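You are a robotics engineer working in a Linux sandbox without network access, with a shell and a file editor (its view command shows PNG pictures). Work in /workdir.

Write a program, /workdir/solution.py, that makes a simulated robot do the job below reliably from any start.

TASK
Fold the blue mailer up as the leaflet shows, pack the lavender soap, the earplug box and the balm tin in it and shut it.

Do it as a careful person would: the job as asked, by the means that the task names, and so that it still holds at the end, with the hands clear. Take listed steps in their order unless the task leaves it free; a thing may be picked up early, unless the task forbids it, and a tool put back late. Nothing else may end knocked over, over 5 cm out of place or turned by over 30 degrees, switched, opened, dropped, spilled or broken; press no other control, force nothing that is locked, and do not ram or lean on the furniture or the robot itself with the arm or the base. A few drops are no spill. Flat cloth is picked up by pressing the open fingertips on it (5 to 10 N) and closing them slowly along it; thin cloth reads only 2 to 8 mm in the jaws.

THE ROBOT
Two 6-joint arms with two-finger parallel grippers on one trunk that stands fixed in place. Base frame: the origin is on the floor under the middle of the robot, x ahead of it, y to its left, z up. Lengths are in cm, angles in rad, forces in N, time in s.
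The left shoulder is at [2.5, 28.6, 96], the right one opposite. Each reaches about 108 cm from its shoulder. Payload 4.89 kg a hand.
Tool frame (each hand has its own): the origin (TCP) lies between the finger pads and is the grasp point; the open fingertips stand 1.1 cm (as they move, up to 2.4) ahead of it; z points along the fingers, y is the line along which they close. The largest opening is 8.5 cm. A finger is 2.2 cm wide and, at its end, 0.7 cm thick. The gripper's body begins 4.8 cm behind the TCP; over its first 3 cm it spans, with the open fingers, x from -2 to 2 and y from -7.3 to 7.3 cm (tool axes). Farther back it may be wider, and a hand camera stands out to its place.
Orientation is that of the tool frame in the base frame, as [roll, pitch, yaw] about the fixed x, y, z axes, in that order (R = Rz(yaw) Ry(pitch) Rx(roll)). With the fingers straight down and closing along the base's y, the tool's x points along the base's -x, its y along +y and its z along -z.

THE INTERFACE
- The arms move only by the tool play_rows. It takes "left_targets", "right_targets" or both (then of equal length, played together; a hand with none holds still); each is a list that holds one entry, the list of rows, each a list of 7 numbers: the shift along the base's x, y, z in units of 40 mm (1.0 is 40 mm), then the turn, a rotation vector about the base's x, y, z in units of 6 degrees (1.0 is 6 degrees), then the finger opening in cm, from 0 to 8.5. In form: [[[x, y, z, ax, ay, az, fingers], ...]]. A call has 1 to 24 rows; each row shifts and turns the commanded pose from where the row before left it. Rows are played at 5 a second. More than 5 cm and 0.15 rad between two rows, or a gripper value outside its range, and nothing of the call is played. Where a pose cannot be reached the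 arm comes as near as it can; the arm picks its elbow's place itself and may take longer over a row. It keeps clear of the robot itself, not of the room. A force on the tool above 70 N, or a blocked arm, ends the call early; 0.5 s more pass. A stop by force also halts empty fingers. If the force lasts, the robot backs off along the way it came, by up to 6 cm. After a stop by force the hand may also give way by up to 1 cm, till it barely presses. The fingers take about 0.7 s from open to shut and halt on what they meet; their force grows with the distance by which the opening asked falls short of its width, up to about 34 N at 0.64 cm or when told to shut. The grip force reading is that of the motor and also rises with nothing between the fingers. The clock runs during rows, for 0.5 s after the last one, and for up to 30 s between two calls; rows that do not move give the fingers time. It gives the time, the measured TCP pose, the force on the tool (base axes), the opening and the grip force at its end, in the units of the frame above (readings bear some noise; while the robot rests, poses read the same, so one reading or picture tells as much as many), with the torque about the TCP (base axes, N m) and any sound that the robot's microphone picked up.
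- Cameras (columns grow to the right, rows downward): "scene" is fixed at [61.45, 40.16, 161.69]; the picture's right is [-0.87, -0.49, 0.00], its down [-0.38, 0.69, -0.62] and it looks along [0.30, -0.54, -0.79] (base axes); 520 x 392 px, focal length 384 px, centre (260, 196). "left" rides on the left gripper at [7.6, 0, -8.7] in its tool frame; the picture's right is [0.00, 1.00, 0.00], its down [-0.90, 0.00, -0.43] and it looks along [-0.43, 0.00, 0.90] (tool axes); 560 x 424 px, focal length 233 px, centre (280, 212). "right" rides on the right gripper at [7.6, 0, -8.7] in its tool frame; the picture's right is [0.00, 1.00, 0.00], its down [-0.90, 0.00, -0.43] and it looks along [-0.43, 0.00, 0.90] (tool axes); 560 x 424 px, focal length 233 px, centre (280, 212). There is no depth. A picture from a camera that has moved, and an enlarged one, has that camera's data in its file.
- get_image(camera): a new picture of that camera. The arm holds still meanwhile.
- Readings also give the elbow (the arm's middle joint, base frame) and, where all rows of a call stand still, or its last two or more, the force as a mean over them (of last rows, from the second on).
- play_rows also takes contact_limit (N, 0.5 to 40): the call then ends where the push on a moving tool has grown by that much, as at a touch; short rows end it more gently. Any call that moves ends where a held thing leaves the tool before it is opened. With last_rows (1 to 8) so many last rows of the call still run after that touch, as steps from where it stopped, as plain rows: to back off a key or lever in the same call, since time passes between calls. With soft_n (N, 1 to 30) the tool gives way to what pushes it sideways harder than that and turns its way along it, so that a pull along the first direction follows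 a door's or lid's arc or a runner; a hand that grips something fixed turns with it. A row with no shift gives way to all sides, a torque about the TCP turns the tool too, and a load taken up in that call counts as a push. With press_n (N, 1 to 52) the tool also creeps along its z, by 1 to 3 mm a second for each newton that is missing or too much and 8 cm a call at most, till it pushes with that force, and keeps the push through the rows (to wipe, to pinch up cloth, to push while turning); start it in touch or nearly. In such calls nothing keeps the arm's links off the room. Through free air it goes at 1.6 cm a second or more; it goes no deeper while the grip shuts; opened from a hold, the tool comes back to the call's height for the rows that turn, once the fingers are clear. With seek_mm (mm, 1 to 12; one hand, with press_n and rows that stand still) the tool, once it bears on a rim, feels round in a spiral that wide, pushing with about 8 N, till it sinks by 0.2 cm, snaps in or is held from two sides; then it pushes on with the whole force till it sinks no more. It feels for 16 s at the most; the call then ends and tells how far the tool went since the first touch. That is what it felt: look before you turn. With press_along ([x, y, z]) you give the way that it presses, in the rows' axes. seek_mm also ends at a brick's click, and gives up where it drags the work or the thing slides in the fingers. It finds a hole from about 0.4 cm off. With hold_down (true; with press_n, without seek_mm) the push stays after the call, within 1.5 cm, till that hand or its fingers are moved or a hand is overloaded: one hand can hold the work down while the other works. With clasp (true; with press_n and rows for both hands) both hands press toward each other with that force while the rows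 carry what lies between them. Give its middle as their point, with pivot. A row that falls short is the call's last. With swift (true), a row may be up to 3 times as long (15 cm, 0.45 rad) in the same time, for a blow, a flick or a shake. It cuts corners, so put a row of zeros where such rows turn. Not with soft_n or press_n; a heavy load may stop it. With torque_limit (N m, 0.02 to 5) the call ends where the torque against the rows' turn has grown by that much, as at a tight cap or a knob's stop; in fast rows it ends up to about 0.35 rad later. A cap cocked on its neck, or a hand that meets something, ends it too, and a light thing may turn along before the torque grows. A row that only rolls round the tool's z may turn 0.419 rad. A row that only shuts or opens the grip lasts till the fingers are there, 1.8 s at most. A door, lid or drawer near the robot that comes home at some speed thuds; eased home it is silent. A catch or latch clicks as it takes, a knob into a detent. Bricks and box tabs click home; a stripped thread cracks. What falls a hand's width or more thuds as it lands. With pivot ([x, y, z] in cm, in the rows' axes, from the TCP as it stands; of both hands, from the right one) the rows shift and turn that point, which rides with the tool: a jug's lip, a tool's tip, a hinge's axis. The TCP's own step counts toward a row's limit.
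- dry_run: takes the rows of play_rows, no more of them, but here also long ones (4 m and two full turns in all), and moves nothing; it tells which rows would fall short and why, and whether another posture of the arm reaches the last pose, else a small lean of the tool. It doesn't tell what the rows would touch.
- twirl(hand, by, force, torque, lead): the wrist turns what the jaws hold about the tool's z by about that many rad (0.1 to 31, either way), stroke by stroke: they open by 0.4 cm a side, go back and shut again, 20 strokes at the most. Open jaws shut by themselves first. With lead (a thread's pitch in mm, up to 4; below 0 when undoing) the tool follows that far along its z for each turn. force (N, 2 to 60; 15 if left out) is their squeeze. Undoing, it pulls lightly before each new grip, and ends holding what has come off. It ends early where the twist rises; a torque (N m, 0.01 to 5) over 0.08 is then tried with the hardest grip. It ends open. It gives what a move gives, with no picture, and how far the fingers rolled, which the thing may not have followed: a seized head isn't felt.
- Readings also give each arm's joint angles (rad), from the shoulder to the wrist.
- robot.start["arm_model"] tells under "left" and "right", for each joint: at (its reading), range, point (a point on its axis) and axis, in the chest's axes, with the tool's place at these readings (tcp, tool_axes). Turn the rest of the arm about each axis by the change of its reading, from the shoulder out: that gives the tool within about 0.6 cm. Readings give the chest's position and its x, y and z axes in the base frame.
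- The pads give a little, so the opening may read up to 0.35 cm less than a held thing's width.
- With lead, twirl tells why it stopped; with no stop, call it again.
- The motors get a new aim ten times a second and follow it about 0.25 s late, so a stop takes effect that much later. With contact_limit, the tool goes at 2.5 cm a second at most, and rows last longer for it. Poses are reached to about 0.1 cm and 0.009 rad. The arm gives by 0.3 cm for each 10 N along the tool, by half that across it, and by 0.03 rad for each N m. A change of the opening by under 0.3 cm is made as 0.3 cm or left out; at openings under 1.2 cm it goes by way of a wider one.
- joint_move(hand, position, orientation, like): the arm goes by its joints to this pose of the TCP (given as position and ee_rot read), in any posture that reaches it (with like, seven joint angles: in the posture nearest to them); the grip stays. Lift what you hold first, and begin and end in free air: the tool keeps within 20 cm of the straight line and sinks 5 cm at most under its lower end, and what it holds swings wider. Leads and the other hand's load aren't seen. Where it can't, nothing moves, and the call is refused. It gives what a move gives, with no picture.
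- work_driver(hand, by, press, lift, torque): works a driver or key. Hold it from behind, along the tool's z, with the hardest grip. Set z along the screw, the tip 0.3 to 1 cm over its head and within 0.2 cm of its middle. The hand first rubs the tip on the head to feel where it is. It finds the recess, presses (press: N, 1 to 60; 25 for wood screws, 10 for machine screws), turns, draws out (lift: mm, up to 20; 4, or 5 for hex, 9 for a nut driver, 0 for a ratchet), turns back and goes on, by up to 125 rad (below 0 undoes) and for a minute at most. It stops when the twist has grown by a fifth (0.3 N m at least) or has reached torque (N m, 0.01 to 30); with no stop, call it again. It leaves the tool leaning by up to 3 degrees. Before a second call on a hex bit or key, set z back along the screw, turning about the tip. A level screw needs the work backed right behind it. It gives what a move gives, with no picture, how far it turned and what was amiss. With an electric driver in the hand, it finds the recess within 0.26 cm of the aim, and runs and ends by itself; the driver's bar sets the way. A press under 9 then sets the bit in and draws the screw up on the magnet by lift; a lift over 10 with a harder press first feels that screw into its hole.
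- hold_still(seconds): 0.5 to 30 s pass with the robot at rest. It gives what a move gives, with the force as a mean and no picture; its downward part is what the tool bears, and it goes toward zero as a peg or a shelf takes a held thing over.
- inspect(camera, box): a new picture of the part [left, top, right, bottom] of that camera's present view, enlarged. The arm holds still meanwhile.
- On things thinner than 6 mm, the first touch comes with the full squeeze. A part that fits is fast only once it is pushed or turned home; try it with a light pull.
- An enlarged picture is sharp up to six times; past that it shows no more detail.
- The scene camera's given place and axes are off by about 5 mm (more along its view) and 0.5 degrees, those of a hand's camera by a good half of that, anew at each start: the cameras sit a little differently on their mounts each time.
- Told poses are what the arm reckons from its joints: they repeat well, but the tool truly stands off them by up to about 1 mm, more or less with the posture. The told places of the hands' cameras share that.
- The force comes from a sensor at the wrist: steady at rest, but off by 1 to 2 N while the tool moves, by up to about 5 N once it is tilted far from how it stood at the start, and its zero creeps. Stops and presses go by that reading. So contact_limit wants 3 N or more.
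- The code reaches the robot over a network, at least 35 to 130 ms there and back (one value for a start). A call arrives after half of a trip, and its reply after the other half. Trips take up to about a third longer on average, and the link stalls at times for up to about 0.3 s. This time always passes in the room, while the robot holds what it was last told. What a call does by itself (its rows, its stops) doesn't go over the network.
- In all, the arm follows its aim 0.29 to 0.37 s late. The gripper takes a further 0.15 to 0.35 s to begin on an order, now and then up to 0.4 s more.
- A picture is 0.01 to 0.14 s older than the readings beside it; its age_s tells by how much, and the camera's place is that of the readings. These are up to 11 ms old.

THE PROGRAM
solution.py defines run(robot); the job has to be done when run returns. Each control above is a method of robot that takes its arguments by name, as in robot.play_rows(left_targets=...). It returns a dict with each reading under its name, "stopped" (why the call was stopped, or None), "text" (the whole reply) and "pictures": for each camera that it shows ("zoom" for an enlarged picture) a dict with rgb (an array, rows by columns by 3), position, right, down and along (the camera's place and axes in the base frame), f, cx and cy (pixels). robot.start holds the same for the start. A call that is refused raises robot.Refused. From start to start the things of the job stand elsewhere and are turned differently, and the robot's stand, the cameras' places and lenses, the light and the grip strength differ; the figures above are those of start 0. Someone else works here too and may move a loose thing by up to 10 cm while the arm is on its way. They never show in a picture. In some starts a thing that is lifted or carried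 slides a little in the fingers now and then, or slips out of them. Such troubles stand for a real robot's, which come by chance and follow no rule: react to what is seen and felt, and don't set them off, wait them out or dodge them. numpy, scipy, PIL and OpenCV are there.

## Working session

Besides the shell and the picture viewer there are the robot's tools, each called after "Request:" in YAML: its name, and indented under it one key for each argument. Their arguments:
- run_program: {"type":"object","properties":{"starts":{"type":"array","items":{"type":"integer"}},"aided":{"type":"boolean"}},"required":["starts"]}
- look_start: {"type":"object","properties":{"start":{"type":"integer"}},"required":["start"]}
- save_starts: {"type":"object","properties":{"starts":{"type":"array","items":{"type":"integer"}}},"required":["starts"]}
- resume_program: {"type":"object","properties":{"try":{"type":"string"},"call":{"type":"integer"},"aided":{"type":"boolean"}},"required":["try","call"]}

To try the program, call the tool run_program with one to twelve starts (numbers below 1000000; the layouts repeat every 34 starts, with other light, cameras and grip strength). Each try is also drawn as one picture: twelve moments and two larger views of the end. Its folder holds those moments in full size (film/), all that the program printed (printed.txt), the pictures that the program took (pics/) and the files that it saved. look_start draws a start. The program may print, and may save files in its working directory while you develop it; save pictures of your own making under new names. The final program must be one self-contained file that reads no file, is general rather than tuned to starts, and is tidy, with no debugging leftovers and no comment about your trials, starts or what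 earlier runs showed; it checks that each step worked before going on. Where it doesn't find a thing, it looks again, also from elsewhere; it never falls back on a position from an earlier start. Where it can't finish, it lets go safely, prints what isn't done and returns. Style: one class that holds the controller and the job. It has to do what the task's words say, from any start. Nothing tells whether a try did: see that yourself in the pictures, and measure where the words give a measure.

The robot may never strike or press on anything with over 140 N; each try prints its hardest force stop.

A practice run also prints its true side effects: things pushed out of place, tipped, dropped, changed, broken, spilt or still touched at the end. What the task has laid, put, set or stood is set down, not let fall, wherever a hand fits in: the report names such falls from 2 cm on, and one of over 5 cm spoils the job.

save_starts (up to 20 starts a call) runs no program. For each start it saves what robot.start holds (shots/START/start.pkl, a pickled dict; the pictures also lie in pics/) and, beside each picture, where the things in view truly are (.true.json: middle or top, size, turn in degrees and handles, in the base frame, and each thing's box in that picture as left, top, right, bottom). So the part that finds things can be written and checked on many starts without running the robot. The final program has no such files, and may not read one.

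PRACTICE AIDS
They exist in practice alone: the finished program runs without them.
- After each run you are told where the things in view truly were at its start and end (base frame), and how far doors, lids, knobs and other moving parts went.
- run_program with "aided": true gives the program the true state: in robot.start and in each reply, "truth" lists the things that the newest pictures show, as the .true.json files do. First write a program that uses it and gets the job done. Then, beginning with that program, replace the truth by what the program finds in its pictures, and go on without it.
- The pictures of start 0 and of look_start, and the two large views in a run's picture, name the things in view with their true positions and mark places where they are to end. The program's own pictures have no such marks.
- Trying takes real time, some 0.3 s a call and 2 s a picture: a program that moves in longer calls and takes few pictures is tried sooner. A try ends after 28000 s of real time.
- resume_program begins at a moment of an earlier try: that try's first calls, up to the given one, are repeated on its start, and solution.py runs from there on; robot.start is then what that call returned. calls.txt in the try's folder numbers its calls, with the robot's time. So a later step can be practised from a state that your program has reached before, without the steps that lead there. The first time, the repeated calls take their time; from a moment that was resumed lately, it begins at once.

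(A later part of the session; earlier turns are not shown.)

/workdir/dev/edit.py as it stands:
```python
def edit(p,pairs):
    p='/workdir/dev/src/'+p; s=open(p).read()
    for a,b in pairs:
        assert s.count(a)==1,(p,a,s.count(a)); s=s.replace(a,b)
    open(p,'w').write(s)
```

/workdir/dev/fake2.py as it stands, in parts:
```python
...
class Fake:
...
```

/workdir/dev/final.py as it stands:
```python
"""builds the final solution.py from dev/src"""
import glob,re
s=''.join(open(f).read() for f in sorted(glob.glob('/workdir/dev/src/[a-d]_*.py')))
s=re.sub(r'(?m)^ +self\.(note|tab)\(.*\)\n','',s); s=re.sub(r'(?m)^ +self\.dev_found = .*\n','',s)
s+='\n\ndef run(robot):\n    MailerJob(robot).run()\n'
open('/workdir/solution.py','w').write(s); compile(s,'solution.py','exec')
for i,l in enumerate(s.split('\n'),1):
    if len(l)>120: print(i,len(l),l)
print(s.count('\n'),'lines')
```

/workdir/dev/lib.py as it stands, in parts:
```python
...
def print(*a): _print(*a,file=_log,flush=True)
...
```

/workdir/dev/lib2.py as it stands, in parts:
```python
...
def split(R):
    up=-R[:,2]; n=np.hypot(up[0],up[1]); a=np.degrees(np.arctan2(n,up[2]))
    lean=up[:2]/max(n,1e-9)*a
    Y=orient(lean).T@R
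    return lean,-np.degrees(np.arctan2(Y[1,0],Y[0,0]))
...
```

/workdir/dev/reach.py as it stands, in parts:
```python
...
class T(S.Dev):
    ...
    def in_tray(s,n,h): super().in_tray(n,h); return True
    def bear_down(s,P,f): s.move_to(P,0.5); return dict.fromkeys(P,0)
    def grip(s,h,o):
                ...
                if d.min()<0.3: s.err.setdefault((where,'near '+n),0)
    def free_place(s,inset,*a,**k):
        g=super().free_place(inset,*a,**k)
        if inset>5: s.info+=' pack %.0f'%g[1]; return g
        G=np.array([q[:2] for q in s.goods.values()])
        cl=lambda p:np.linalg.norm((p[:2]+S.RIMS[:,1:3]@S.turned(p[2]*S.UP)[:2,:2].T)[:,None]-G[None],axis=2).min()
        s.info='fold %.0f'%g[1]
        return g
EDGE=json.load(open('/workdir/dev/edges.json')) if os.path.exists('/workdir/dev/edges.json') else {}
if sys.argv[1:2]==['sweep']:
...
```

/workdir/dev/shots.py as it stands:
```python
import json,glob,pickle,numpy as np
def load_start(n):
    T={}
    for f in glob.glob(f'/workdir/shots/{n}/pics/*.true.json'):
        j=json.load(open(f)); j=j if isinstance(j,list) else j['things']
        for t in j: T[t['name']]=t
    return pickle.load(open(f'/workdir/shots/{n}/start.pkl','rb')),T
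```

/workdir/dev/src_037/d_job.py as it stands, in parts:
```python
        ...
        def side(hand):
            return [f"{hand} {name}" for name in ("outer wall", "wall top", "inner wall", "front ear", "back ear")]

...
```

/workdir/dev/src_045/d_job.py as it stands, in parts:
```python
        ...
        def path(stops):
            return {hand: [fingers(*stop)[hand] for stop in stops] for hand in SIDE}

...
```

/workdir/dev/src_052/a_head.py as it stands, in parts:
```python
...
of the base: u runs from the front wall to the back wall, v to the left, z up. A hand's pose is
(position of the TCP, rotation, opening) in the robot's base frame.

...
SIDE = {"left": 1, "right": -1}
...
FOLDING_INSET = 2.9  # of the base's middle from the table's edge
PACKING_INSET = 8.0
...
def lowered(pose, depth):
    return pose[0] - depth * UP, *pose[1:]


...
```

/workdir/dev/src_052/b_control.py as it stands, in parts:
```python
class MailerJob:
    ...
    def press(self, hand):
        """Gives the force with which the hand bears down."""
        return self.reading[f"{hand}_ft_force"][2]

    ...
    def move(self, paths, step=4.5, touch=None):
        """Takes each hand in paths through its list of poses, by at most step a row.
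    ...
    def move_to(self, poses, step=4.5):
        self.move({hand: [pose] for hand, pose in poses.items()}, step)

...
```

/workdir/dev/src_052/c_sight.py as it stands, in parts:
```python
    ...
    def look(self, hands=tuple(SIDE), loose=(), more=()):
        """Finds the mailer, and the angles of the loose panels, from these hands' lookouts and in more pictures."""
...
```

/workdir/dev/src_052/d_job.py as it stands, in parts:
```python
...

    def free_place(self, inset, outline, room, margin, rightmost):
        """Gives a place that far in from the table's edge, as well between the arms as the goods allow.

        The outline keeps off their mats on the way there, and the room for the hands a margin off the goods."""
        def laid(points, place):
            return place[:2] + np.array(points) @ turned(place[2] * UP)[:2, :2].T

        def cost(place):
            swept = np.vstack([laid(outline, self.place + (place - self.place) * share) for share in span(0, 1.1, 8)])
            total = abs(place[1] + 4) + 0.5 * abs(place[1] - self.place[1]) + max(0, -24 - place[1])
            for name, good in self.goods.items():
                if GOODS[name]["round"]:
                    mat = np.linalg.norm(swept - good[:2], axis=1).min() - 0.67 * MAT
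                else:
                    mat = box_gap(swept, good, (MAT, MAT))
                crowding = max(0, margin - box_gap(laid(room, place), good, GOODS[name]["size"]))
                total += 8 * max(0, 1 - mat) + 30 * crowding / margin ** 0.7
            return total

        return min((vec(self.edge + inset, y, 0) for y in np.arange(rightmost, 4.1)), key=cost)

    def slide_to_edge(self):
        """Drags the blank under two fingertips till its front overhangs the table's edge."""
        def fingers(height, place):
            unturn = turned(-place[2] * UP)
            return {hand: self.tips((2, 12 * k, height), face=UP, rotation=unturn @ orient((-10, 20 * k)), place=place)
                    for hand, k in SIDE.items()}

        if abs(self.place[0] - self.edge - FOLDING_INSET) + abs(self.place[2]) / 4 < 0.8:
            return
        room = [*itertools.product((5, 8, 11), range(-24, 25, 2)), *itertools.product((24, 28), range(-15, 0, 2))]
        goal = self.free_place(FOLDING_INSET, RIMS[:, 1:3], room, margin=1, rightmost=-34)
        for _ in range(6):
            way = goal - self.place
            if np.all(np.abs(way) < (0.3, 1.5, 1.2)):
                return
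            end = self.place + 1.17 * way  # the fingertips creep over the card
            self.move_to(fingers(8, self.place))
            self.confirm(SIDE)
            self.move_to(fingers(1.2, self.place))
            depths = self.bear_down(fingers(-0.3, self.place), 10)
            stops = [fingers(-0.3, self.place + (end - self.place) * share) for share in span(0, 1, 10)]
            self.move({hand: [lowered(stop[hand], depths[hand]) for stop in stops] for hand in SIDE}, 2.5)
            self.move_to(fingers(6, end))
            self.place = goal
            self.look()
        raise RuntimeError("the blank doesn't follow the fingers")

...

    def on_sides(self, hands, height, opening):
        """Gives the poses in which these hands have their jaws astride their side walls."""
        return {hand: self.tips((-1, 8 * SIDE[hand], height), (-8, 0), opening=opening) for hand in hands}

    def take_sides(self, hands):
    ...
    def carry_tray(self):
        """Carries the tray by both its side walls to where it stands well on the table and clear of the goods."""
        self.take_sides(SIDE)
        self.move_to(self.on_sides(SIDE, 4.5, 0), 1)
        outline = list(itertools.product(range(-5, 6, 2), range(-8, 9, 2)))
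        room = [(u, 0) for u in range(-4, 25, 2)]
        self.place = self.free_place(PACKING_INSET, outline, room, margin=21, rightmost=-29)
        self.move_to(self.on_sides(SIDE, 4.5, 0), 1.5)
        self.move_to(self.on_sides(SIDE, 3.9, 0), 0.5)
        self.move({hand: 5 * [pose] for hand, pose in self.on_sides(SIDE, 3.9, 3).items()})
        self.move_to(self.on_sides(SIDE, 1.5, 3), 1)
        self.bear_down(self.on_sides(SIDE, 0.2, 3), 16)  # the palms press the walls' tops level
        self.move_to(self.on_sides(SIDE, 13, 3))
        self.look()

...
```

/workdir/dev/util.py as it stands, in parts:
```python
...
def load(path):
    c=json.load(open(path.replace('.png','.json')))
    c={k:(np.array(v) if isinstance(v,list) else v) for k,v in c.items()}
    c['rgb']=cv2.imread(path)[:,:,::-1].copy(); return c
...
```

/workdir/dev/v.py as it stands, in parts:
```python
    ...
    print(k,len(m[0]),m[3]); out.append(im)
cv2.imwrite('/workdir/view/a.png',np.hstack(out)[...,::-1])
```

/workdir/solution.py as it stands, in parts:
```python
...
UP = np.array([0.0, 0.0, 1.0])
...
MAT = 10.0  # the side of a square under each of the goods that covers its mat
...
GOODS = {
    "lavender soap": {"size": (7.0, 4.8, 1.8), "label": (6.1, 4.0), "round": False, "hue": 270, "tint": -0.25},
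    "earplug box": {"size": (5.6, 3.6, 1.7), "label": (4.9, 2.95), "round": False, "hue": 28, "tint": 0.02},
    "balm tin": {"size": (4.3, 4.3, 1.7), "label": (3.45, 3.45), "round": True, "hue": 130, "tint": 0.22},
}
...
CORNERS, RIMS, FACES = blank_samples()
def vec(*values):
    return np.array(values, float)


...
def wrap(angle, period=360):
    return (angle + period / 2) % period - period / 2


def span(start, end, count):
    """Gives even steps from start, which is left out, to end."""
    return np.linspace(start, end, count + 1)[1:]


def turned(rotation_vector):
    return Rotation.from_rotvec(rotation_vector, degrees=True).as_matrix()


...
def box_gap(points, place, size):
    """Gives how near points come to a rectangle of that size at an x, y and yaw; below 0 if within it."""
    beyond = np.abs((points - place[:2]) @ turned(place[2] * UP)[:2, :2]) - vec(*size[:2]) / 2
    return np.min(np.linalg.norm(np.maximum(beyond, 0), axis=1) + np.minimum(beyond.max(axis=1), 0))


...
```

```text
truly, at the start (base frame, cm): blue mailer middle [75.1, -12.1, 74.1], turned -134.0 degrees; lavender soap middle [70.9, 25.7, 75.8], turned 176.0 degrees; blue mailer inside top [75.3, -12.3, 74.3], turned -134.0 degrees; earplug box middle [70.3, 16.9, 75.7], turned 176.0 degrees; balm tin middle [86.3, -49.8, 75.7], turned 73.0 degrees; blue mailer right inner wall middle [60.8, -26.7, 74.1], turned to 0.0 degrees (shut 90.0, open 0.0); long cork mat middle [70.6, 21.5, 74.4], turned -94.0 degrees; blue mailer right wall top middle [63.6, -23.8, 74.1], turned to 0.0 degrees (shut 90.0, open 0.0); blue mailer right outer wall middle [66.5, -20.8, 74.1], turned to -0.0 degrees (shut 90.0, open 0.0); blue mailer right back ear middle [74.2, -25.6, 74.1], turned to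 -0.0 degrees (shut 90.0, open 0.0); blue mailer left front ear middle [75.9, 1.5, 74.1], turned to -0.0 degrees (shut 90.0, open 0.0); blue mailer right lid wing middle [80.7, -31.6, 74.1], turned to 0.0 degrees (shut 90.0, open 0.0); blue mailer front wall middle [68.7, -5.8, 74.1], turned to 0.0 degrees (shut 90.0, open 0.0); blue mailer right front ear middle [61.5, -13.2, 74.1], turned to -0.0 degrees (shut 90.0, open 0.0); blue mailer back wall middle [81.5, -18.4, 74.1], turned to -0.0 degrees (shut 90.0, open 0.0); blue mailer left outer wall middle [83.6, -3.3, 74.2], turned to 0.0 degrees (shut 90.0, open 0.0)
truly, at the end (base frame, cm): long cork mat middle [70.6, 21.5, 74.4], turned -94.0 degrees; blue mailer right wall top middle [64.9, -14.1, 81.8], turned to 93.7 degrees (shut 90.0, open 0.0); blue mailer left wall top middle [64.8, 1.9, 81.8], turned to 90.6 degrees (shut 90.0, open 0.0); blue mailer right outer wall middle [65.0, -14.5, 78.0], turned to 89.7 degrees (shut 90.0, open 0.0); blue mailer left outer wall middle [64.8, 2.3, 78.0], turned to 89.7 degrees (shut 90.0, open 0.0); blue mailer right lid wing middle [65.2, -13.3, 78.9], turned to 90.4 degrees (shut 90.0, open 0.0); blue mailer left lid wing middle [65.1, 1.0, 78.9], turned to 91.7 degrees (shut 90.0, open 0.0); blue mailer right inner wall middle [64.9, -13.7, 78.0], turned to 85.7 degrees (shut 90.0, open 0.0); blue mailer left inner wall middle [64.8, 1.5, 78.1], turned to 88.9 degrees (shut 90.0, open 0.0); blue mailer lid middle [64.9, -6.1, 81.7], turned to 90.7 degrees (shut 90.0, open 0.0); blue mailer front wall middle [59.7, -6.1, 78.0], turned to 89.4 degrees (shut 90.0, open 0.0); blue mailer back wall middle [70.0, -6.1, 78.0], turned to 90.9 degrees (shut 90.0, open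 0.0); small cork mat middle [86.3, -49.8, 74.4], turned 163.0 degrees
truly, parts that move: blue mailer right inner wall turns from 90 (shut) to 0 (open) degrees: 0 at the start, 0 to 101.9 on the way, 85.7 at the end; blue mailer right wall top turns from 90 (shut) to 0 (open) degrees: 0 at the start, 0 to 98.8 on the way, 93.7 at the end; blue mailer right outer wall turns from 90 (shut) to 0 (open) degrees: -0 at the start, -0 to 90.4 on the way, 89.7 at the end; blue mailer right back ear turns from 90 (shut) to 0 (open) degrees: -0 at the start, -1.7 to 166.7 on the way, 89.5 at the end; blue mailer left front ear turns from 90 (shut) to 0 (open) degrees: -0 at the start, -1.3 to 163.6 on the way, 90 at the end; blue mailer right lid wing turns from 90 (shut) to 0 (open) degrees: 0 at the start, 0 to 158.5 on the way, 90.4 at the end; blue mailer front wall turns from 90 (shut) to 0 (open) degrees: 0 at the start, -6.7 to 135.1 on the way, 89.4 at the end; blue mailer right front ear turns from 90 (shut) to 0 (open) degrees: -0 at the start, -1.3 to 172 on the way, 89.5 at the end
The mailer is folded, packed and shut.

start 363: the program ran to its end; ended at 685 s after 320 calls; force stops 0; side effects: none; picture: runs/052_start363/film.png
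truly, at the start (base frame, cm): blue mailer middle [75.9, -14.5, 74.1], turned -115.0 degrees; lavender soap middle [73.8, 18.9, 75.8], turned 170.0 degrees; blue mailer inside top [76.3, -14.7, 74.3], turned -115.0 degrees; earplug box middle [72.3, 10.3, 75.7], turned 170.0 degrees; balm tin middle [75.3, -53.6, 75.7], turned -11.0 degrees; blue mailer right inner wall middle [67.2, -33.0, 74.1], turned to 0.0 degrees (shut 90.0, open 0.0); blue mailer right wall top middle [68.9, -29.3, 74.1], turned to 0.0 degrees (shut 90.0, open 0.0); blue mailer right outer wall middle [70.7, -25.6, 74.1], turned to -0.0 degrees (shut 90.0, open 0.0); blue mailer right back ear middle [79.5, -27.6, 74.1], turned to -0.0 degrees (shut 90.0, open 0.0); small cork mat middle [75.3, -53.6, 74.4], turned 79.0 degrees; long cork mat middle [73.1, 14.8, 74.4], turned -100.0 degrees; blue mailer right lid wing middle [87.6, -31.2, 74.1], turned to 0.0 degrees (shut 90.0, open 0.0); blue mailer right front ear middle [63.5, -20.0, 74.1], turned to -0.0 degrees (shut 90.0, open 0.0); blue mailer back wall middle [84.1, -18.4, 74.1], turned to -0.0 degrees (shut 90.0, open 0.0); blue mailer left front ear middle [72.3, -1.5, 74.1], turned to -0.0 degrees (shut 90.0, open 0.0); blue mailer lid middle [92.1, -22.2, 74.1], turned to -0.0 degrees (shut 90.0, open 0.0)
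truly, at the end (base frame, cm): long cork mat middle [71.3, 15.0, 74.4], turned -111.0 degrees; blue mailer right wall top middle [69.9, -21.2, 81.8], turned to 91.2 degrees (shut 90.0, open 0.0); blue mailer left wall top middle [69.9, -5.2, 81.8], turned to 92.0 degrees (shut 90.0, open 0.0); small cork mat middle [75.3, -53.6, 74.4], turned 79.0 degrees; blue mailer right outer wall middle [69.9, -21.5, 78.0], turned to 89.7 degrees (shut 90.0, open 0.0); blue mailer left outer wall middle [69.9, -4.8, 78.0], turned to 89.7 degrees (shut 90.0, open 0.0); blue mailer right lid wing middle [70.1, -20.4, 78.8], turned to 90.3 degrees (shut 90.0, open 0.0); blue mailer right inner wall middle [69.9, -20.8, 78.1], turned to 88.2 degrees (shut 90.0, open 0.0); blue mailer left lid wing middle [70.1, -6.1, 78.8], turned to 91.5 degrees (shut 90.0, open 0.0); blue mailer left inner wall middle [69.9, -5.6, 78.1], turned to 87.5 degrees (shut 90.0, open 0.0); blue mailer lid middle [69.9, -13.2, 81.7], turned to 91.2 degrees (shut 90.0, open 0.0); blue mailer front wall middle [64.7, -13.2, 78.0], turned to 89.4 degrees (shut 90.0, open 0.0); blue mailer back wall middle [75.0, -13.2, 78.0], turned to 90.9 degrees (shut 90.0, open 0.0)
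truly, parts that move: blue mailer right inner wall turns from 90 (shut) to 0 (open) degrees: 0 at the start, -0.1 to 109.6 on the way, 88.2 at the end; blue mailer right wall top turns from 90 (shut) to 0 (open) degrees: 0 at the start, 0 to 98.8 on the way, 91.2 at the end; blue mailer right outer wall turns from 90 (shut) to 0 (open) degrees: -0 at the start, -0 to 90.4 on the way, 89.7 at the end; blue mailer right back ear turns from 90 (shut) to 0 (open) degrees: -0 at the start, -2.3 to 169 on the way, 89.5 at the end; blue mailer right lid wing turns from 90 (shut) to 0 (open) degrees: 0 at the start, 0 to 158.7 on the way, 90.3 at the end; blue mailer right front ear turns from 90 (shut) to 0 (open) degrees: -0 at the start, -0.2 to 172 on the way, 89.5 at the end; blue mailer back wall turns from 90 (shut) to 0 (open) degrees: -0 at the start, -0.9 to 135.7 on the way, 90.9 at the end; blue mailer left front ear turns from 90 (shut) to 0 (open) degrees: -0 at the start, -0.2 to 164.5 on the way, 89.5 at the end
The mailer is folded, packed and shut.

start 361: the program ran to its end; ended at 620 s after 284 calls; force stops 0; side effects: none; picture: runs/052_start361/film.png
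truly, at the start (base frame, cm): blue mailer middle [72.4, -20.4, 74.1], turned -78.0 degrees; lavender soap middle [92.8, 18.7, 75.8], turned 120.0 degrees; blue mailer inside top [72.8, -20.3, 74.3], turned -78.0 degrees; earplug box middle [85.2, 14.4, 75.7], turned 120.0 degrees; balm tin middle [80.0, -53.2, 75.7], turned -45.0 degrees; blue mailer right front ear middle [65.8, -32.2, 74.1], turned to -0.0 degrees (shut 90.0, open 0.0); blue mailer right inner wall middle [76.5, -40.4, 74.1], turned to 0.0 degrees (shut 90.0, open 0.0); blue mailer right wall top middle [75.7, -36.4, 74.1], turned to 0.0 degrees (shut 90.0, open 0.0); blue mailer right outer wall middle [74.9, -32.3, 74.1], turned to -0.0 degrees (shut 90.0, open 0.0); blue mailer front wall middle [63.6, -22.2, 74.1], turned to -0.0 degrees (shut 90.0, open 0.0); small cork mat middle [80.0, -53.2, 74.4], turned 45.0 degrees; blue mailer left inner wall middle [68.2, -0.3, 74.2], turned to -0.0 degrees (shut 90.0, open 0.0); blue mailer right back ear middle [83.1, -28.6, 74.1], turned to -0.0 degrees (shut 90.0, open 0.0); blue mailer left wall top middle [69.0, -4.3, 74.2], turned to 0.0 degrees (shut 90.0, open 0.0); blue mailer left front ear middle [61.6, -12.1, 74.1], turned to -0.0 degrees (shut 90.0, open 0.0); blue mailer left outer wall middle [69.9, -8.4, 74.2], turned to 0.0 degrees (shut 90.0, open 0.0)
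truly, at the end (base frame, cm): blue mailer right wall top middle [69.7, -17.9, 81.8], turned to 91.5 degrees (shut 90.0, open 0.0); blue mailer left wall top middle [70.1, -1.9, 81.9], turned to 90.2 degrees (shut 90.0, open 0.0); blue mailer right outer wall middle [69.7, -18.3, 78.0], turned to 89.7 degrees (shut 90.0, open 0.0); blue mailer left outer wall middle [70.1, -1.6, 78.0], turned to 89.7 degrees (shut 90.0, open 0.0); blue mailer right lid wing middle [69.9, -17.1, 79.0], turned to 90.4 degrees (shut 90.0, open 0.0); blue mailer left lid wing middle [70.2, -2.8, 79.0], turned to 91.5 degrees (shut 90.0, open 0.0); blue mailer right inner wall middle [69.7, -17.6, 78.1], turned to 88.0 degrees (shut 90.0, open 0.0); blue mailer left inner wall middle [70.1, -2.3, 78.1], turned to 89.3 degrees (shut 90.0, open 0.0); small cork mat middle [80.0, -53.2, 74.4], turned 45.0 degrees; long cork mat middle [89.2, 16.6, 74.4], turned -150.0 degrees; blue mailer lid middle [69.9, -9.9, 81.8], turned to 89.3 degrees (shut 90.0, open 0.0); blue mailer front wall middle [64.7, -9.8, 78.0], turned to 89.4 degrees (shut 90.0, open 0.0); blue mailer back wall middle [75.0, -10.0, 78.0], turned to 90.9 degrees (shut 90.0, open 0.0)
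truly, parts that move: blue mailer right front ear turns from 90 (shut) to 0 (open) degrees: -0 at the start, -3.1 to 172 on the way, 89.5 at the end; blue mailer right inner wall turns from 90 (shut) to 0 (open) degrees: 0 at the start, 0 to 107.8 on the way, 88 at the end; blue mailer right wall top turns from 90 (shut) to 0 (open) degrees: 0 at the start, 0 to 97.6 on the way, 91.5 at the end; blue mailer right outer wall turns from 90 (shut) to 0 (open) degrees: -0 at the start, -0 to 90.3 on the way, 89.7 at the end; blue mailer front wall turns from 90 (shut) to 0 (open) degrees: -0 at the start, -6.5 to 136.2 on the way, 89.4 at the end; blue mailer left inner wall turns from 90 (shut) to 0 (open) degrees: -0 at the start, -0 to 108.3 on the way, 89.3 at the end; blue mailer right back ear turns from 90 (shut) to 0 (open) degrees: -0 at the start, -1.9 to 172 on the way, 89.5 at the end; blue mailer left wall top turns from 90 (shut) to 0 (open) degrees: 0 at the start, 0 to 98.6 on the way, 90.2 at the end
The mailer is folded, packed and shut.
```

```bash
cd /workdir; cmp solution.py dev/final_052.py && echo "solution.py = final_052"; ls runs/052_start232 runs/052_start232/film; ls runs/052_start232/pics | wc -l; ls runs/052_start232/pics | sed -n 1,12p; sed -n 1,6p runs/052_start232/calls.txt | cut -c1-200; cat runs/052_start232/printed.txt
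```

```text
solution.py = final_052
runs/052_start232:
calls.txt
film
film.png
pics
printed.txt
solution.py

runs/052_start232/film:
00_0s.png
01_24s.png
02_54s.png
03_98s.png
04_130s.png
05_166s.png
06_212s.png
07_268s.png
08_335s.png
09_471s.png
10_586s.png
11_705s.png
168
000_left.json
000_left.png
000_right.json
000_right.png
000_scene.json
000_scene.png
001_scene.json
001_scene.png
002_left.json
002_left.png
003_right.json
003_right.png
1 0.1 s get_image
2 0.1 s get_image
3 0.2 s get_image
4 4.0 s play_rows
5 4.1 s get_image
6 4.1 s get_image
Couldn't pack the lavender soap: the lavender soap has slipped out.
The mailer is folded, packed and shut.
```

View /workdir/runs/052_start363/film.png

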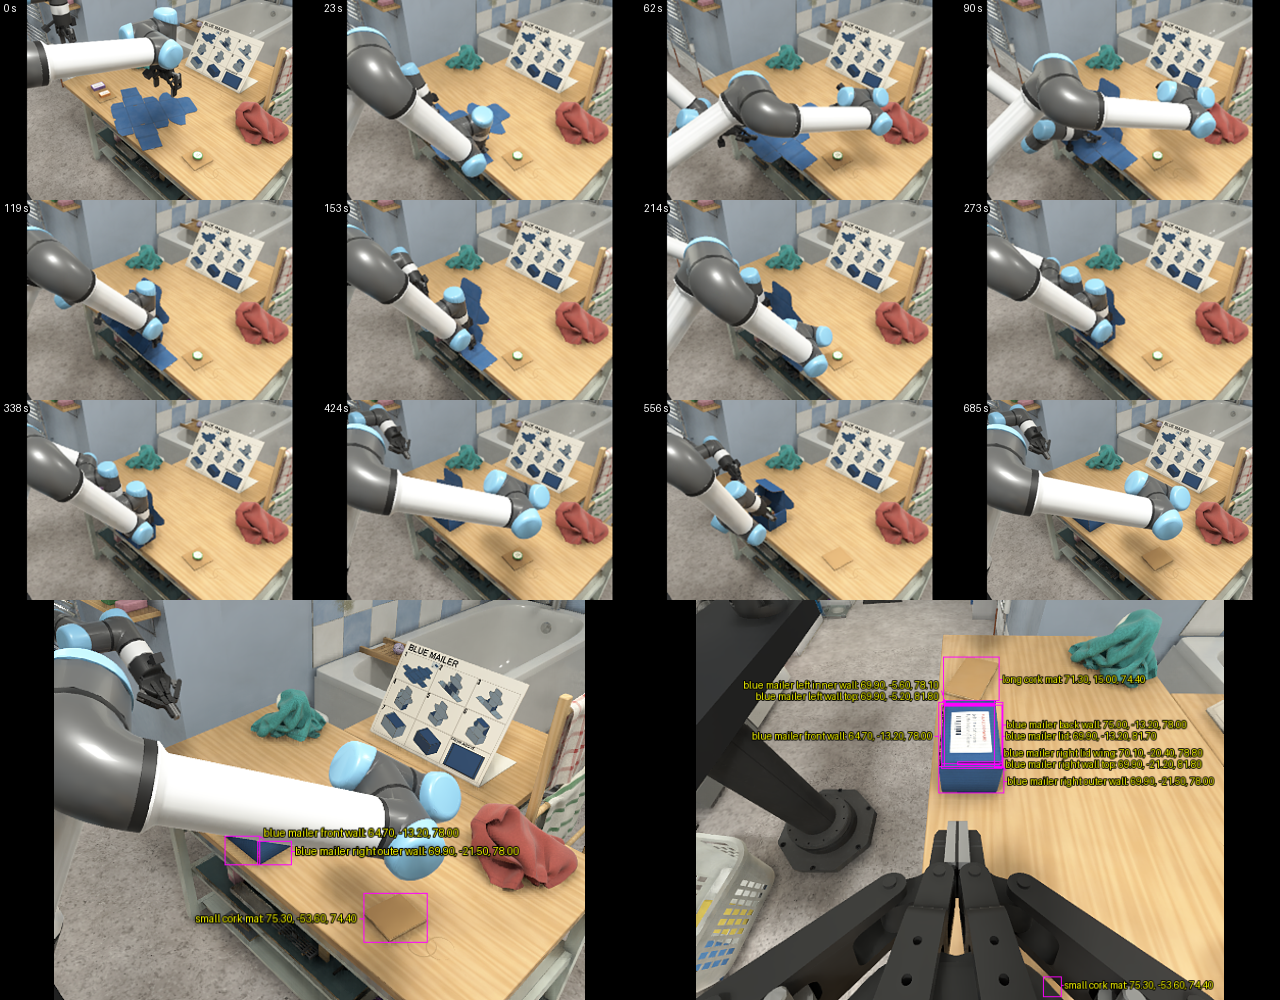

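```bash
cd /workdir; cat runs/052_start232/pics/002_left.json | head -30; cat > dev/check.py <<'E'
"""check.py RUN: last view into the tray and the last picture of each try of a final-build run -> view/a.png"""
import sys,glob,json,cv2,numpy as np,os
tiles=[]
for run in sorted(glob.glob(f'/workdir/runs/{sys.argv[1]}_*')):
    last=None; side=None
    for j in sorted(glob.glob(run+'/pics/*.json')):
        if 'scene' in j or 'true' in j: continue
        d=json.load(open(j)); d=d.get('camera',d) if isinstance(d.get('camera'),dict) else d
        p=np.array(d['position']); a=np.array(d['along'])
        if 101.5<p[2]<104.2 and a[2]<-0.8 and int(os.path.basename(j)[:3])>30 and p[0]<66: last=j
        if 88<p[2]<97: side=j
    a=cv2.imread(last[:-5]+'.png')[70:250,160:400]; a=np.uint8(np.clip(255*(a/255.)**0.7,0,255))
    b=cv2.resize(cv2.imread(side[:-5]+'.png')[60:270,210:350],(120,180))
    t=np.hstack([a,b]); cv2.putText(t,run.split('start')[1],(4,18),0,0.6,(0,255,255),2); tiles.append(t)
while len(tiles)%4: tiles.append(0*tiles[0])
cv2.imwrite('/workdir/view/a.png',np.vstack([np.hstack(tiles[i:i+4]) for i in range(0,len(tiles),4)]))
E
python3 dev/check.py 052
```

```text
{"position": [42.92, 24.03, 113.05], "right": [-0.0009, 1.0, 0.001], "down": [0.9027, 0.0004, 0.4304], "along": [0.4304, 0.0013, -0.9027], "f": 232.6, "cx": 280.0, "cy": 212.0, "age_s": 0.04}
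```

View /workdir/view/a.png

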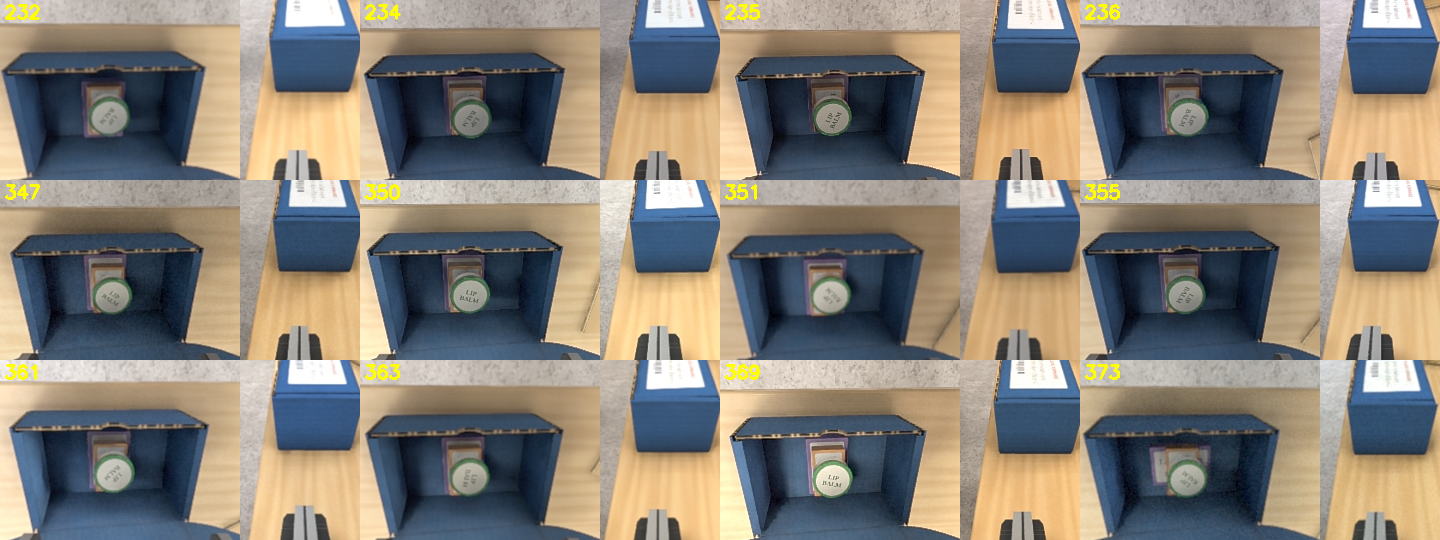

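```bash
cd /workdir; cat > /tmp/mat.py <<'E'
import sys,glob,json,cv2,numpy as np,os
run,cx,cy=sys.argv[1],float(sys.argv[2]),float(sys.argv[3]); lo,hi=int(sys.argv[4]),int(sys.argv[5])
tiles=[]
X,Y=np.meshgrid(np.arange(-15,15,.2),np.arange(-15,15,.2),indexing='ij')
P=np.dstack([cx-X,cy-Y,74.4+0*X])
for j in sorted(glob.glob(f'/workdir/runs/{run}/pics/*.json')):
    n=int(os.path.basename(j)[:3])
    if 'scene' in j or not lo<=n<=hi: continue
    d=json.load(open(j)); L=(P-d['position'])@np.array([d['right'],d['down'],d['along']]).T
    px=np.float32(d['f']*L[...,:2]/np.maximum(L[...,2:],.1)+(d['cx'],d['cy']))
    if not(0<px[75,75,0]<560 and 0<px[75,75,1]<300): continue
    t=cv2.remap(cv2.imread(j[:-5]+'.png'),px[...,0],px[...,1],cv2.INTER_LINEAR)
    cv2.drawMarker(t,(75,75),(0,0,255),0,8); cv2.putText(t,os.path.basename(j)[:5],(2,14),0,0.5,(0,0,255),2); tiles.append(t)
while len(tiles)%9: tiles.append(0*tiles[0])
cv2.imwrite('/workdir/view/a.png',np.vstack([np.hstack(tiles[i:i+9]) for i in range(0,len(tiles),9)]))
E
python3 /tmp/mat.py 052_start363 73.1 14.8 4 60; grep -v "get_image\|play_rows$" runs/052_start232/calls.txt | head -20
```

```text
45 70.3 s hold_still
59 104.5 s hold_still
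71 134.4 s hold_still
75 148.1 s hold_still
92 198.5 s hold_still
96 212.1 s hold_still
274 547.5 s hold_still
280 564.3 s hold_still
286 582.9 s hold_still
302 617.3 s hold_still
323 661.5 s hold_still
331 684.0 s hold_still
335 694.8 s hold_still
```

View /workdir/view/a.png

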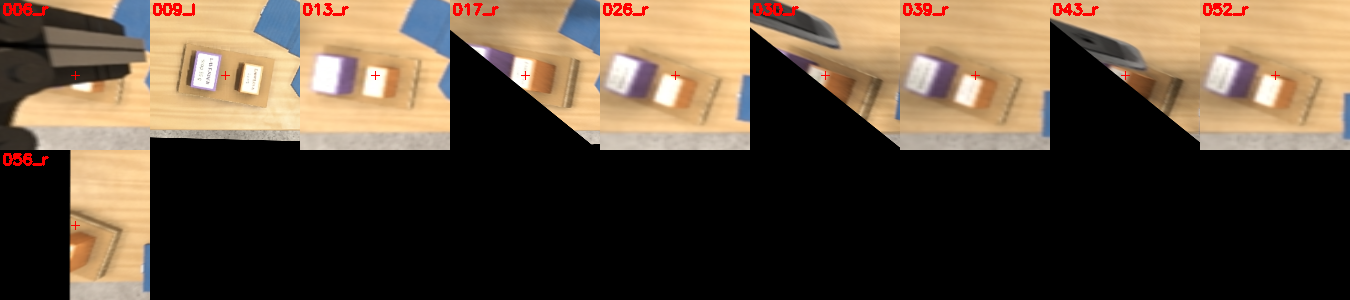

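```bash
cd /workdir; cat dev/fake2.py | head -40; python3 - <<'E'
import sys; sys.path.insert(0,'/workdir/dev')
from fake2 import *
f=Fake(23)
for t in f.start['truth']:
    if 'mailer ' not in t['name']: print({k:v for k,v in t.items() if k in('name','centre','size','yaw')})
E
```

```text
"""a robot that only follows the rows"""
import sys,pickle,json,numpy as np,os,glob
from scipy.spatial.transform import Rotation as Rot
sys.path.insert(0,'/workdir'); sys.path.insert(0,'/workdir/dev')
from shots import load_start
class Fake:
    class Refused(Exception): pass
    def __init__(f,n):
        f.start,f.T=load_start(n); f.s=dict(f.start); f.s['text']=''; f.s['stopped']=None
        f.s['truth']=f.start['truth']=list(f.T.values())
    def play_rows(f,**k):
        for h in('left','right'):
            rows=k.get(h+'_targets',[[]])[0]
            assert len(rows)<=24
            for r in rows:
                assert np.linalg.norm(r[:3])*4<=5 and np.radians(np.linalg.norm(r[3:6])*6)<=0.15 and 0<=r[6]<=8.5,r
                f.s[h+'_position']=np.array(f.s[h+'_position'])+4*np.array(r[:3])
                f.s[h+'_ee_rot']=(Rot.from_rotvec(np.radians(6*np.array(r[3:6])))*Rot.from_euler('xyz',f.s[h+'_ee_rot'])).as_euler('xyz'); f.s[h+'_gripper_width']=r[6]
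            n=len(rows) or locals().get('n',0)
        f.s['t']+=0.6+0.2*max(len(k.get(h+'_targets',[[]])[0]) for h in('left','right'))
        return dict(f.s)
    def hold_still(f,seconds): f.s['t']+=seconds; return dict(f.s)
    def get_image(f,camera): return dict(f.s,pictures=f.start['pictures'])
if __name__=='__main__':
    os.makedirs('/tmp/fk',exist_ok=True); os.chdir('/tmp/fk')
    import solution as S
    for n in map(int,sys.argv[1:]):
        try: S.run(Fake(n))
        except RuntimeError as e: print(n,'ERR',e)
    print(open('log.txt').read())
{'name': 'blue mailer', 'centre': [75.9, -14.5, 74.1], 'size': [16.6, 10.3, 0.3], 'yaw': -115.0}
{'name': 'lavender soap', 'centre': [73.8, 18.9, 75.8], 'size': [7.0, 4.8, 1.8], 'yaw': 170.0}
{'name': 'earplug box', 'centre': [72.3, 10.3, 75.7], 'size': [5.6, 3.6, 1.7], 'yaw': 170.0}
{'name': 'balm tin', 'centre': [75.3, -53.6, 75.7], 'size': [4.3, 4.2, 1.7], 'yaw': -11.0}
{'name': 'long cork mat', 'centre': [73.1, 14.8, 74.4], 'size': [18.0, 10.0, 0.9], 'yaw': -100.0}
{'name': 'small cork mat', 'centre': [75.3, -53.6, 74.4], 'size': [9.0, 10.0, 0.9], 'yaw': 79.0}
```

```bash
cd /workdir; cp solution.py /tmp/fin.py; cat > /tmp/sw.py <<'E'
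import sys,json; sys.path.insert(0,'/workdir/dev'); sys.path.insert(0,'/tmp')
from fake2 import Fake
import numpy as np, itertools
from fin import *
EDGE=json.load(open('/workdir/dev/edges.json'))
def laid(p,pl): return pl[:2]+np.array(p)@turned(pl[2]*UP)[:2,:2].T
room=[*itertools.product((5,8,11),range(-24,25,2)),*itertools.product((24,28),range(-15,0,2))]
for n in range(34):
    f=Fake(n); T=f.T; m=T['blue mailer']; p0=vec(*m['centre'][:2],wrap(m['yaw']+90)); E=EDGE[str(n)]
    goods={k:vec(*T[k]['centre'][:2],wrap(T[k]['yaw'],180)) for k in GOODS}
    mats=[(vec(*T[k]['centre'][:2],T[k]['yaw']),T[k]['size']) for k in T if 'cork' in k]
    true=lambda pts:min(box_gap(pts,*q) for q in mats)
    def cost(goal,lead):
        sw=np.vstack([laid(RIMS[:,1:3],p0+(goal-p0)*s**vec(*lead)) for s in span(0,1,12)]+[laid(RIMS[:,1:3],p0+(goal-p0)*1.1)])
        t=abs(goal[1]+4)+.5*abs(goal[1]-p0[1])+max(0,-24-goal[1])
        for k,g in goods.items():
            mat=np.linalg.norm(sw-g[:2],axis=1).min()-.67*MAT if GOODS[k]['round'] else box_gap(sw,g,(MAT,MAT))
            t+=8*max(0,1-mat)+30*max(0,1-box_gap(laid(room,goal),g,GOODS[k]['size']))
        return t,true(sw)
    out=f'{n:2d} start y{p0[1]:.0f} turn{p0[2]:.0f} gap {true(laid(RIMS[:,1:3],p0)):.1f}'
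    for lead in ((1,1,1),(2,.5,2),(2,.5,1),(2,1,.5),(.5,2,2)):
        c,y=min((cost(vec(E+2.9,y,0),lead),y) for y in np.arange(-34,4.1))
        out+=f' | y{y:.0f} c{c[0]:.0f} {c[1]:.1f}'
    print(out,flush=True)
E
python3 /tmp/sw.py
```

```text
 0 start y-21 turn31 gap 5.8 | y-19 c16 1.6 | y-19 c16 1.4 | y-19 c16 1.6 | y-19 c16 1.6 | y-19 c16 1.6
 1 start y-6 turn-8 gap 2.8 | y-4 c1 2.9 | y-4 c1 3.4 | y-4 c1 3.6 | y-4 c1 3.7 | y-4 c1 2.0
 2 start y-12 turn6 gap 3.6 | y-4 c4 4.2 | y-4 c4 3.0 | y-4 c4 2.7 | y-4 c4 3.7 | y-4 c4 3.5
 3 start y-8 turn15 gap 0.8 | y-13 c15 0.7 | y-12 c10 1.8 | y-12 c10 1.7 | y-12 c12 0.8 | y-10 c26 -1.3
 4 start y-2 turn9 gap 2.1 | y-4 c1 2.6 | y-4 c1 2.6 | y-4 c1 2.4 | y-4 c1 1.8 | y-4 c1 3.8
 5 start y-4 turn22 gap 4.6 | y-4 c0 5.0 | y-4 c0 4.6 | y-4 c0 3.5 | y-4 c0 1.5 | y-4 c0 6.0
 6 start y2 turn-34 gap 1.8 | y-4 c12 -0.1 | y-4 c3 2.4 | y-4 c3 1.2 | y-5 c22 -1.1 | y-4 c17 -0.3Traceback (most recent call last):
  File "/tmp/sw.py", line 20, in <module>
    out=f'{n:2d} start y{p0[1]:.0f} turn{p0[2]:.0f} gap {true(laid(RIMS[:,1:3],p0)):.1f}'
                                                         ~~~~^^^^^^^^^^^^^^^^^^^^^^
  File "/tmp/sw.py", line 12, in <lambda>
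    true=lambda pts:min(box_gap(pts,*q) for q in mats)
                    ~~~^^^^^^^^^^^^^^^^^^^^^^^^^^^^^^^
ValueError: min() iterable argument is empty
```

```bash
cd /workdir; python3 - <<'E'
s=open('/tmp/sw.py').read()
s=s.replace("    mats=[(vec(*T[k]['centre'][:2],T[k]['yaw']),T[k]['size']) for k in T if 'cork' in k]\n",
"""    a,b,c=goods.values(); mats=[(vec(*(a+(b-a)*.477)[:2],a[2]+90),(18,10)),(vec(*c[:2],c[2]+90),(9,10))]
""").replace("for n in range(34):","for n in map(int,sys.argv[1:]):")
open('/tmp/sw.py','w').write(s)
E
python3 /tmp/sw.py $(seq 0 16) > /tmp/s1.txt & python3 /tmp/sw.py $(seq 17 33) > /tmp/s2.txt; wait; cat /tmp/s1.txt /tmp/s2.txt
```

```text
 0 start y-21 turn31 gap 5.8 | y-19 c16 1.6 | y-19 c16 1.4 | y-19 c16 1.6 | y-19 c16 1.6 | y-19 c16 1.6
 1 start y-6 turn-8 gap 2.8 | y-4 c1 2.9 | y-4 c1 3.4 | y-4 c1 3.6 | y-4 c1 3.7 | y-4 c1 2.0
 2 start y-12 turn6 gap 3.6 | y-4 c4 4.2 | y-4 c4 3.1 | y-4 c4 2.8 | y-4 c4 3.8 | y-4 c4 3.5
 3 start y-8 turn15 gap 0.7 | y-13 c15 0.6 | y-12 c10 1.7 | y-12 c10 1.7 | y-12 c12 0.8 | y-10 c26 -1.3
 4 start y-2 turn9 gap 2.1 | y-4 c1 2.6 | y-4 c1 2.5 | y-4 c1 2.4 | y-4 c1 1.8 | y-4 c1 3.8
 5 start y-4 turn22 gap 4.6 | y-4 c0 5.0 | y-4 c0 4.6 | y-4 c0 3.6 | y-4 c0 1.5 | y-4 c0 6.0
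 6 start y2 turn-34 gap 1.8 | y-4 c12 -0.2 | y-4 c3 2.3 | y-4 c3 1.1 | y-5 c22 -1.1 | y-4 c17 -0.3
 7 start y-20 turn25 gap 1.7 | y-11 c12 1.7 | y-20 c16 1.7 | y-17 c15 1.4 | y-15 c14 1.2 | y-12 c17 1.0
 8 start y-20 turn11 gap 5.0 | y-15 c14 2.1 | y-15 c14 2.1 | y-15 c14 1.7 | y-15 c14 1.9 | y-15 c14 2.1
 9 start y-15 turn12 gap 2.2 | y-14 c11 1.7 | y-14 c11 1.3 | y-14 c11 1.3 | y-14 c11 1.5 | y-12 c10 2.1
10 start y-12 turn-44 gap 7.5 | y-15 c12 1.8 | y-14 c11 1.9 | y-14 c12 1.5 | y-17 c15 1.8 | y-14 c11 1.7
11 start y-37 turn49 gap 2.3 | y-33 c40 1.8 | y-34 c48 0.4 | y-34 c44 0.9 | y-33 c40 1.4 | y-33 c40 2.4
12 start y-15 turn30 gap 1.7 | y-12 c10 1.9 | y-13 c10 1.2 | y-12 c10 1.9 | y-12 c10 2.0 | y-13 c22 -0.2
13 start y0 turn-23 gap 0.2 | y-4 c4 0.8 | y-4 c2 1.4 | y-4 c2 1.4 | y-4 c4 0.7 | y-4 c2 1.1
14 start y-6 turn-3 gap 5.5 | y-4 c1 5.8 | y-4 c1 5.0 | y-4 c1 5.0 | y-4 c1 5.4 | y-4 c1 6.9
15 start y-19 turn-40 gap 4.0 | y-17 c14 1.2 | y-18 c15 1.1 | y-19 c15 1.3 | y-19 c17 1.0 | y-14 c12 1.4
16 start y-20 turn-35 gap 1.2 | y-16 c14 1.3 | y-21 c17 1.4 | y-21 c17 1.4 | y-11 c18 0.4 | y-10 c11 1.6
17 start y-6 turn16 gap 4.5 | y-4 c1 5.0 | y-4 c1 4.9 | y-4 c1 4.2 | y-4 c1 3.2 | y-4 c1 5.7
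18 start y-8 turn-1 gap 0.3 | y-9 c14 0.4 | y-12 c11 1.4 | y-12 c11 1.4 | y-9 c14 0.4 | y-4 c10 0.4
19 start y-3 turn-15 gap 1.1 | y-4 c0 1.3 | y-4 c0 1.4 | y-4 c0 1.3 | y-4 c1 0.9 | y-4 c0 2.3
20 start y-2 turn2 gap 0.4 | y-4 c5 0.4 | y-4 c1 1.0 | y-4 c1 1.0 | y-4 c4 0.6 | y-4 c8 0.2
21 start y-20 turn12 gap 2.8 | y-9 c11 2.0 | y-9 c11 2.0 | y-9 c11 2.0 | y-9 c11 2.0 | y-9 c11 2.0
22 start y-19 turn8 gap 3.3 | y-9 c10 1.0 | y-9 c10 1.0 | y-9 c10 1.0 | y-9 c10 1.0 | y-9 c10 1.0
23 start y-14 turn-25 gap 2.9 | y-21 c46 -2.1 | y-23 c24 1.3 | y-24 c29 0.8 | y-24 c47 -1.6 | y-17 c53 -3.6
24 start y-19 turn15 gap 7.1 | y-11 c11 2.0 | y-11 c11 2.0 | y-11 c11 2.0 | y-11 c11 2.0 | y-11 c11 2.0
25 start y-4 turn6 gap 1.3 | y-4 c1 1.0 | y-5 c1 1.3 | y-4 c0 1.2 | y-4 c0 1.8 | y-4 c0 1.2
26 start y-19 turn-18 gap 8.1 | y-5 c8 1.0 | y-9 c10 1.1 | y-9 c10 1.3 | y-6 c9 1.0 | y-5 c8 1.0
27 start y-6 turn1 gap 2.8 | y-4 c1 2.7 | y-4 c1 2.0 | y-4 c1 2.0 | y-4 c1 2.5 | y-4 c1 3.2
28 start y-5 turn-28 gap 3.8 | y-4 c1 4.1 | y-4 c1 3.4 | y-4 c1 3.5 | y-4 c1 3.9 | y-4 c1 2.8
29 start y-35 turn-21 gap 1.8 | y-27 c30 1.4 | y-33 c40 1.2 | y-33 c39 1.2 | y-26 c32 0.8 | y-27 c30 1.9
30 start y-6 turn-22 gap 2.1 | y-4 c1 2.2 | y-4 c1 2.0 | y-4 c1 2.0 | y-4 c1 2.5 | y-4 c1 3.7
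31 start y1 turn18 gap 1.3 | y-4 c3 2.0 | y-4 c3 1.9 | y-4 c3 1.3 | y-4 c17 -0.6 | y-4 c3 2.3
32 start y-19 turn-4 gap 2.1 | y-13 c12 1.5 | y-18 c14 1.8 | y-18 c14 1.8 | y-16 c13 1.5 | y-11 c11 2.5
33 start y-22 turn14 gap 5.8 | y-9 c11 1.4 | y-10 c12 1.5 | y-9 c11 1.4 | y-9 c11 1.4 | y-9 c11 1.4
```

```bash
cd /workdir; python3 - <<'E'
import sys; sys.path.insert(0,'/workdir/dev')
from edit import edit
edit('d_job.py',[
('''    def free_place(self, inset, outline, room, margin, rightmost):
        """Gives a place that far in from the table's edge, as well between the arms as the goods allow.

        The outline keeps off their mats on the way there, and the room for the hands a margin off the goods."""
''','''    def free_way(self, inset, outline, room, margin, rightmost):
        """Gives a way to a place that far in from the table's edge, as well between the arms as the goods allow.

        It runs straight or goes sideways first. The outline keeps off the goods' mats all along it, and
        the room for the hands ends a margin off the goods."""
'''),
('''        def cost(place):
            swept = np.vstack([laid(outline, self.place + (place - self.place) * share) for share in span(0, 1.1, 8)])
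''','''        def cost(way):
            place = way[-1]
            swept = np.vstack([laid(outline, stop) for stop in (*way, place + 0.1 * (place - self.place))])
'''),
('''        return min((vec(self.edge + inset, y, 0) for y in np.arange(rightmost, 4.1)), key=cost)
''','''        ways = (self.place + (vec(self.edge + inset, y, 0) - self.place) * span(0, 1, 10)[:, None] ** lag
                for lag in ((1, 1, 1), (2, 0.5, 2)) for y in np.arange(rightmost, 4.1))
        return min(ways, key=cost)
'''),
('''        goal = self.free_place(FOLDING_INSET, RIMS[:, 1:3], room, margin=1, rightmost=-34)
        for _ in range(6):
            way = goal - self.place
            if np.all(np.abs(way) < (0.3, 1.5, 1.2)):
                return
            end = self.place + 1.17 * way  # the fingertips creep over the card
''','''        way = self.free_way(FOLDING_INSET, RIMS[:, 1:3], room, margin=1, rightmost=-34)
        goal = way[-1]
        for _ in range(6):
            if np.all(np.abs(goal - self.place) < (0.3, 1.5, 1.2)):
                return
            stops = self.place + 1.17 * (way - self.place)  # the fingertips creep over the card
'''),
('''            stops = [fingers(-0.3, self.place + (end - self.place) * share) for share in span(0, 1, 10)]
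            self.move({hand: [lowered(stop[hand], depths[hand]) for stop in stops] for hand in SIDE}, 2.5)
            self.move_to(fingers(6, end))
            self.place = goal
            self.look()
''','''            self.move({hand: [lowered(fingers(-0.3, stop)[hand], depths[hand]) for stop in stops] for hand in SIDE}, 2.5)
            self.move_to(fingers(6, stops[-1]))
            self.place = goal
            self.look()
            way = span(self.place, goal, 10)
'''),
('''    def on_sides(self, hands, height, opening):
''','''    def on_sides(self, hands, height, opening, place=None):
'''),
('''(-8, 0), opening=opening) for hand in hands}
''','''(-8, 0), opening=opening, place=place)
                for hand in hands}
'''),
('''        self.place = self.free_place(PACKING_INSET, outline, room, margin=21, rightmost=-29)
        self.move_to(self.on_sides(SIDE, 4.5, 0), 1.5)
''','''        way = self.free_way(PACKING_INSET, outline, room, margin=21, rightmost=-29)
        self.move({hand: [self.on_sides(SIDE, 4.5, 0, stop)[hand] for stop in way] for hand in SIDE}, 1.5)
        self.place = way[-1]
'''),
])
s=open('/workdir/dev/reach.py').read()
s=s.replace("def free_place(s,inset,*a,**k):\n        g=super().free_place(inset,*a,**k)","def free_way(s,inset,*a,**k):\n        w=super().free_way(inset,*a,**k); g=w[-1]; bent='' if np.allclose(w[4],(s.place+g)/2) else ' BENT'")
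s=s.replace("s.info+=' pack %.0f'%g[1]; return g","s.info+=' pack %.0f'%g[1]+bent; return w").replace("s.info='fold %.0f'%g[1]\n        return g","s.info='fold %.0f'%g[1]+bent\n        return w")
s=s.replace("    def bear_down(s,P,f)","    def press(s,h): return 5\n    def bear_down(s,P,f)")
open('/workdir/dev/reach.py','w').write(s)
E
python3 dev/final.py; echo 'def run(robot): Dev(robot).go()' | dev/mk2.sh; python3 dev/reach.py $(seq 0 16) > /tmp/r1.txt 2>&1 & python3 dev/reach.py $(seq 17 33) > /tmp/r2.txt 2>&1; wait; cat /tmp/r1.txt /tmp/r2.txt | sed -E 's/ [lr]-?[0-9]+\/[^ ]*//g' | cut -c1-200
```

```text
739 121             self.move({hand: [lowered(fingers(-0.3, stop)[hand], depths[hand]) for stop in stops] for hand in SIDE}, 2.5)
1368 lines
0 62 fold -19 pack -12 t=587 []
1 57 fold -4 pack -4 t=589 []
2 57 fold -4 pack -4 t=583 []
3 57 fold -12 BENT pack -5 t=588 []
4 57 fold -4 pack -4 t=581 []
5 57 fold -4 pack -4 t=580 []
6 57 fold -4 BENT pack -4 t=582 []
7 62 fold -11 pack -20 t=581 []
8 62 fold -15 pack -12 t=584 []
9 62 fold -14 pack -9 t=587 []
10 57 fold -14 BENT pack -6 t=582 []
11 57 fold -33 pack -29 t=584 []
12 62 fold -12 pack -12 t=584 []
13 57 fold -4 BENT pack -4 t=582 []
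14 57 fold -4 pack -4 t=583 []
15 62 fold -16 pack -13 t=582 []
16 62 fold -17 pack -17 t=582 []
17 57 fold -4 pack -4 t=583 []
18 57 fold -12 BENT pack -4 t=580 []
19 57 fold -4 pack -4 t=581 []
20 57 fold -4 BENT pack -4 t=587 []
21 62 fold -9 pack -10 t=587 []
22 62 fold -9 pack -13 t=588 []
23 62 fold -23 BENT pack -13 t=581 []
24 62 fold -11 pack -13 t=585 []
25 57 fold -4 pack -6 t=583 []
26 62 fold -5 pack -10 t=583 []
27 57 fold -4 pack -7 t=581 []
28 57 fold -4 pack -4 t=583 []
29 57 fold -27 pack -29 t=585 []
30 57 fold -4 pack -4 t=580 []
31 57 fold -4 pack -4 t=590 []
32 62 fold -14 pack -11 t=587 []
33 62 fold -9 pack -16 t=583 []
```

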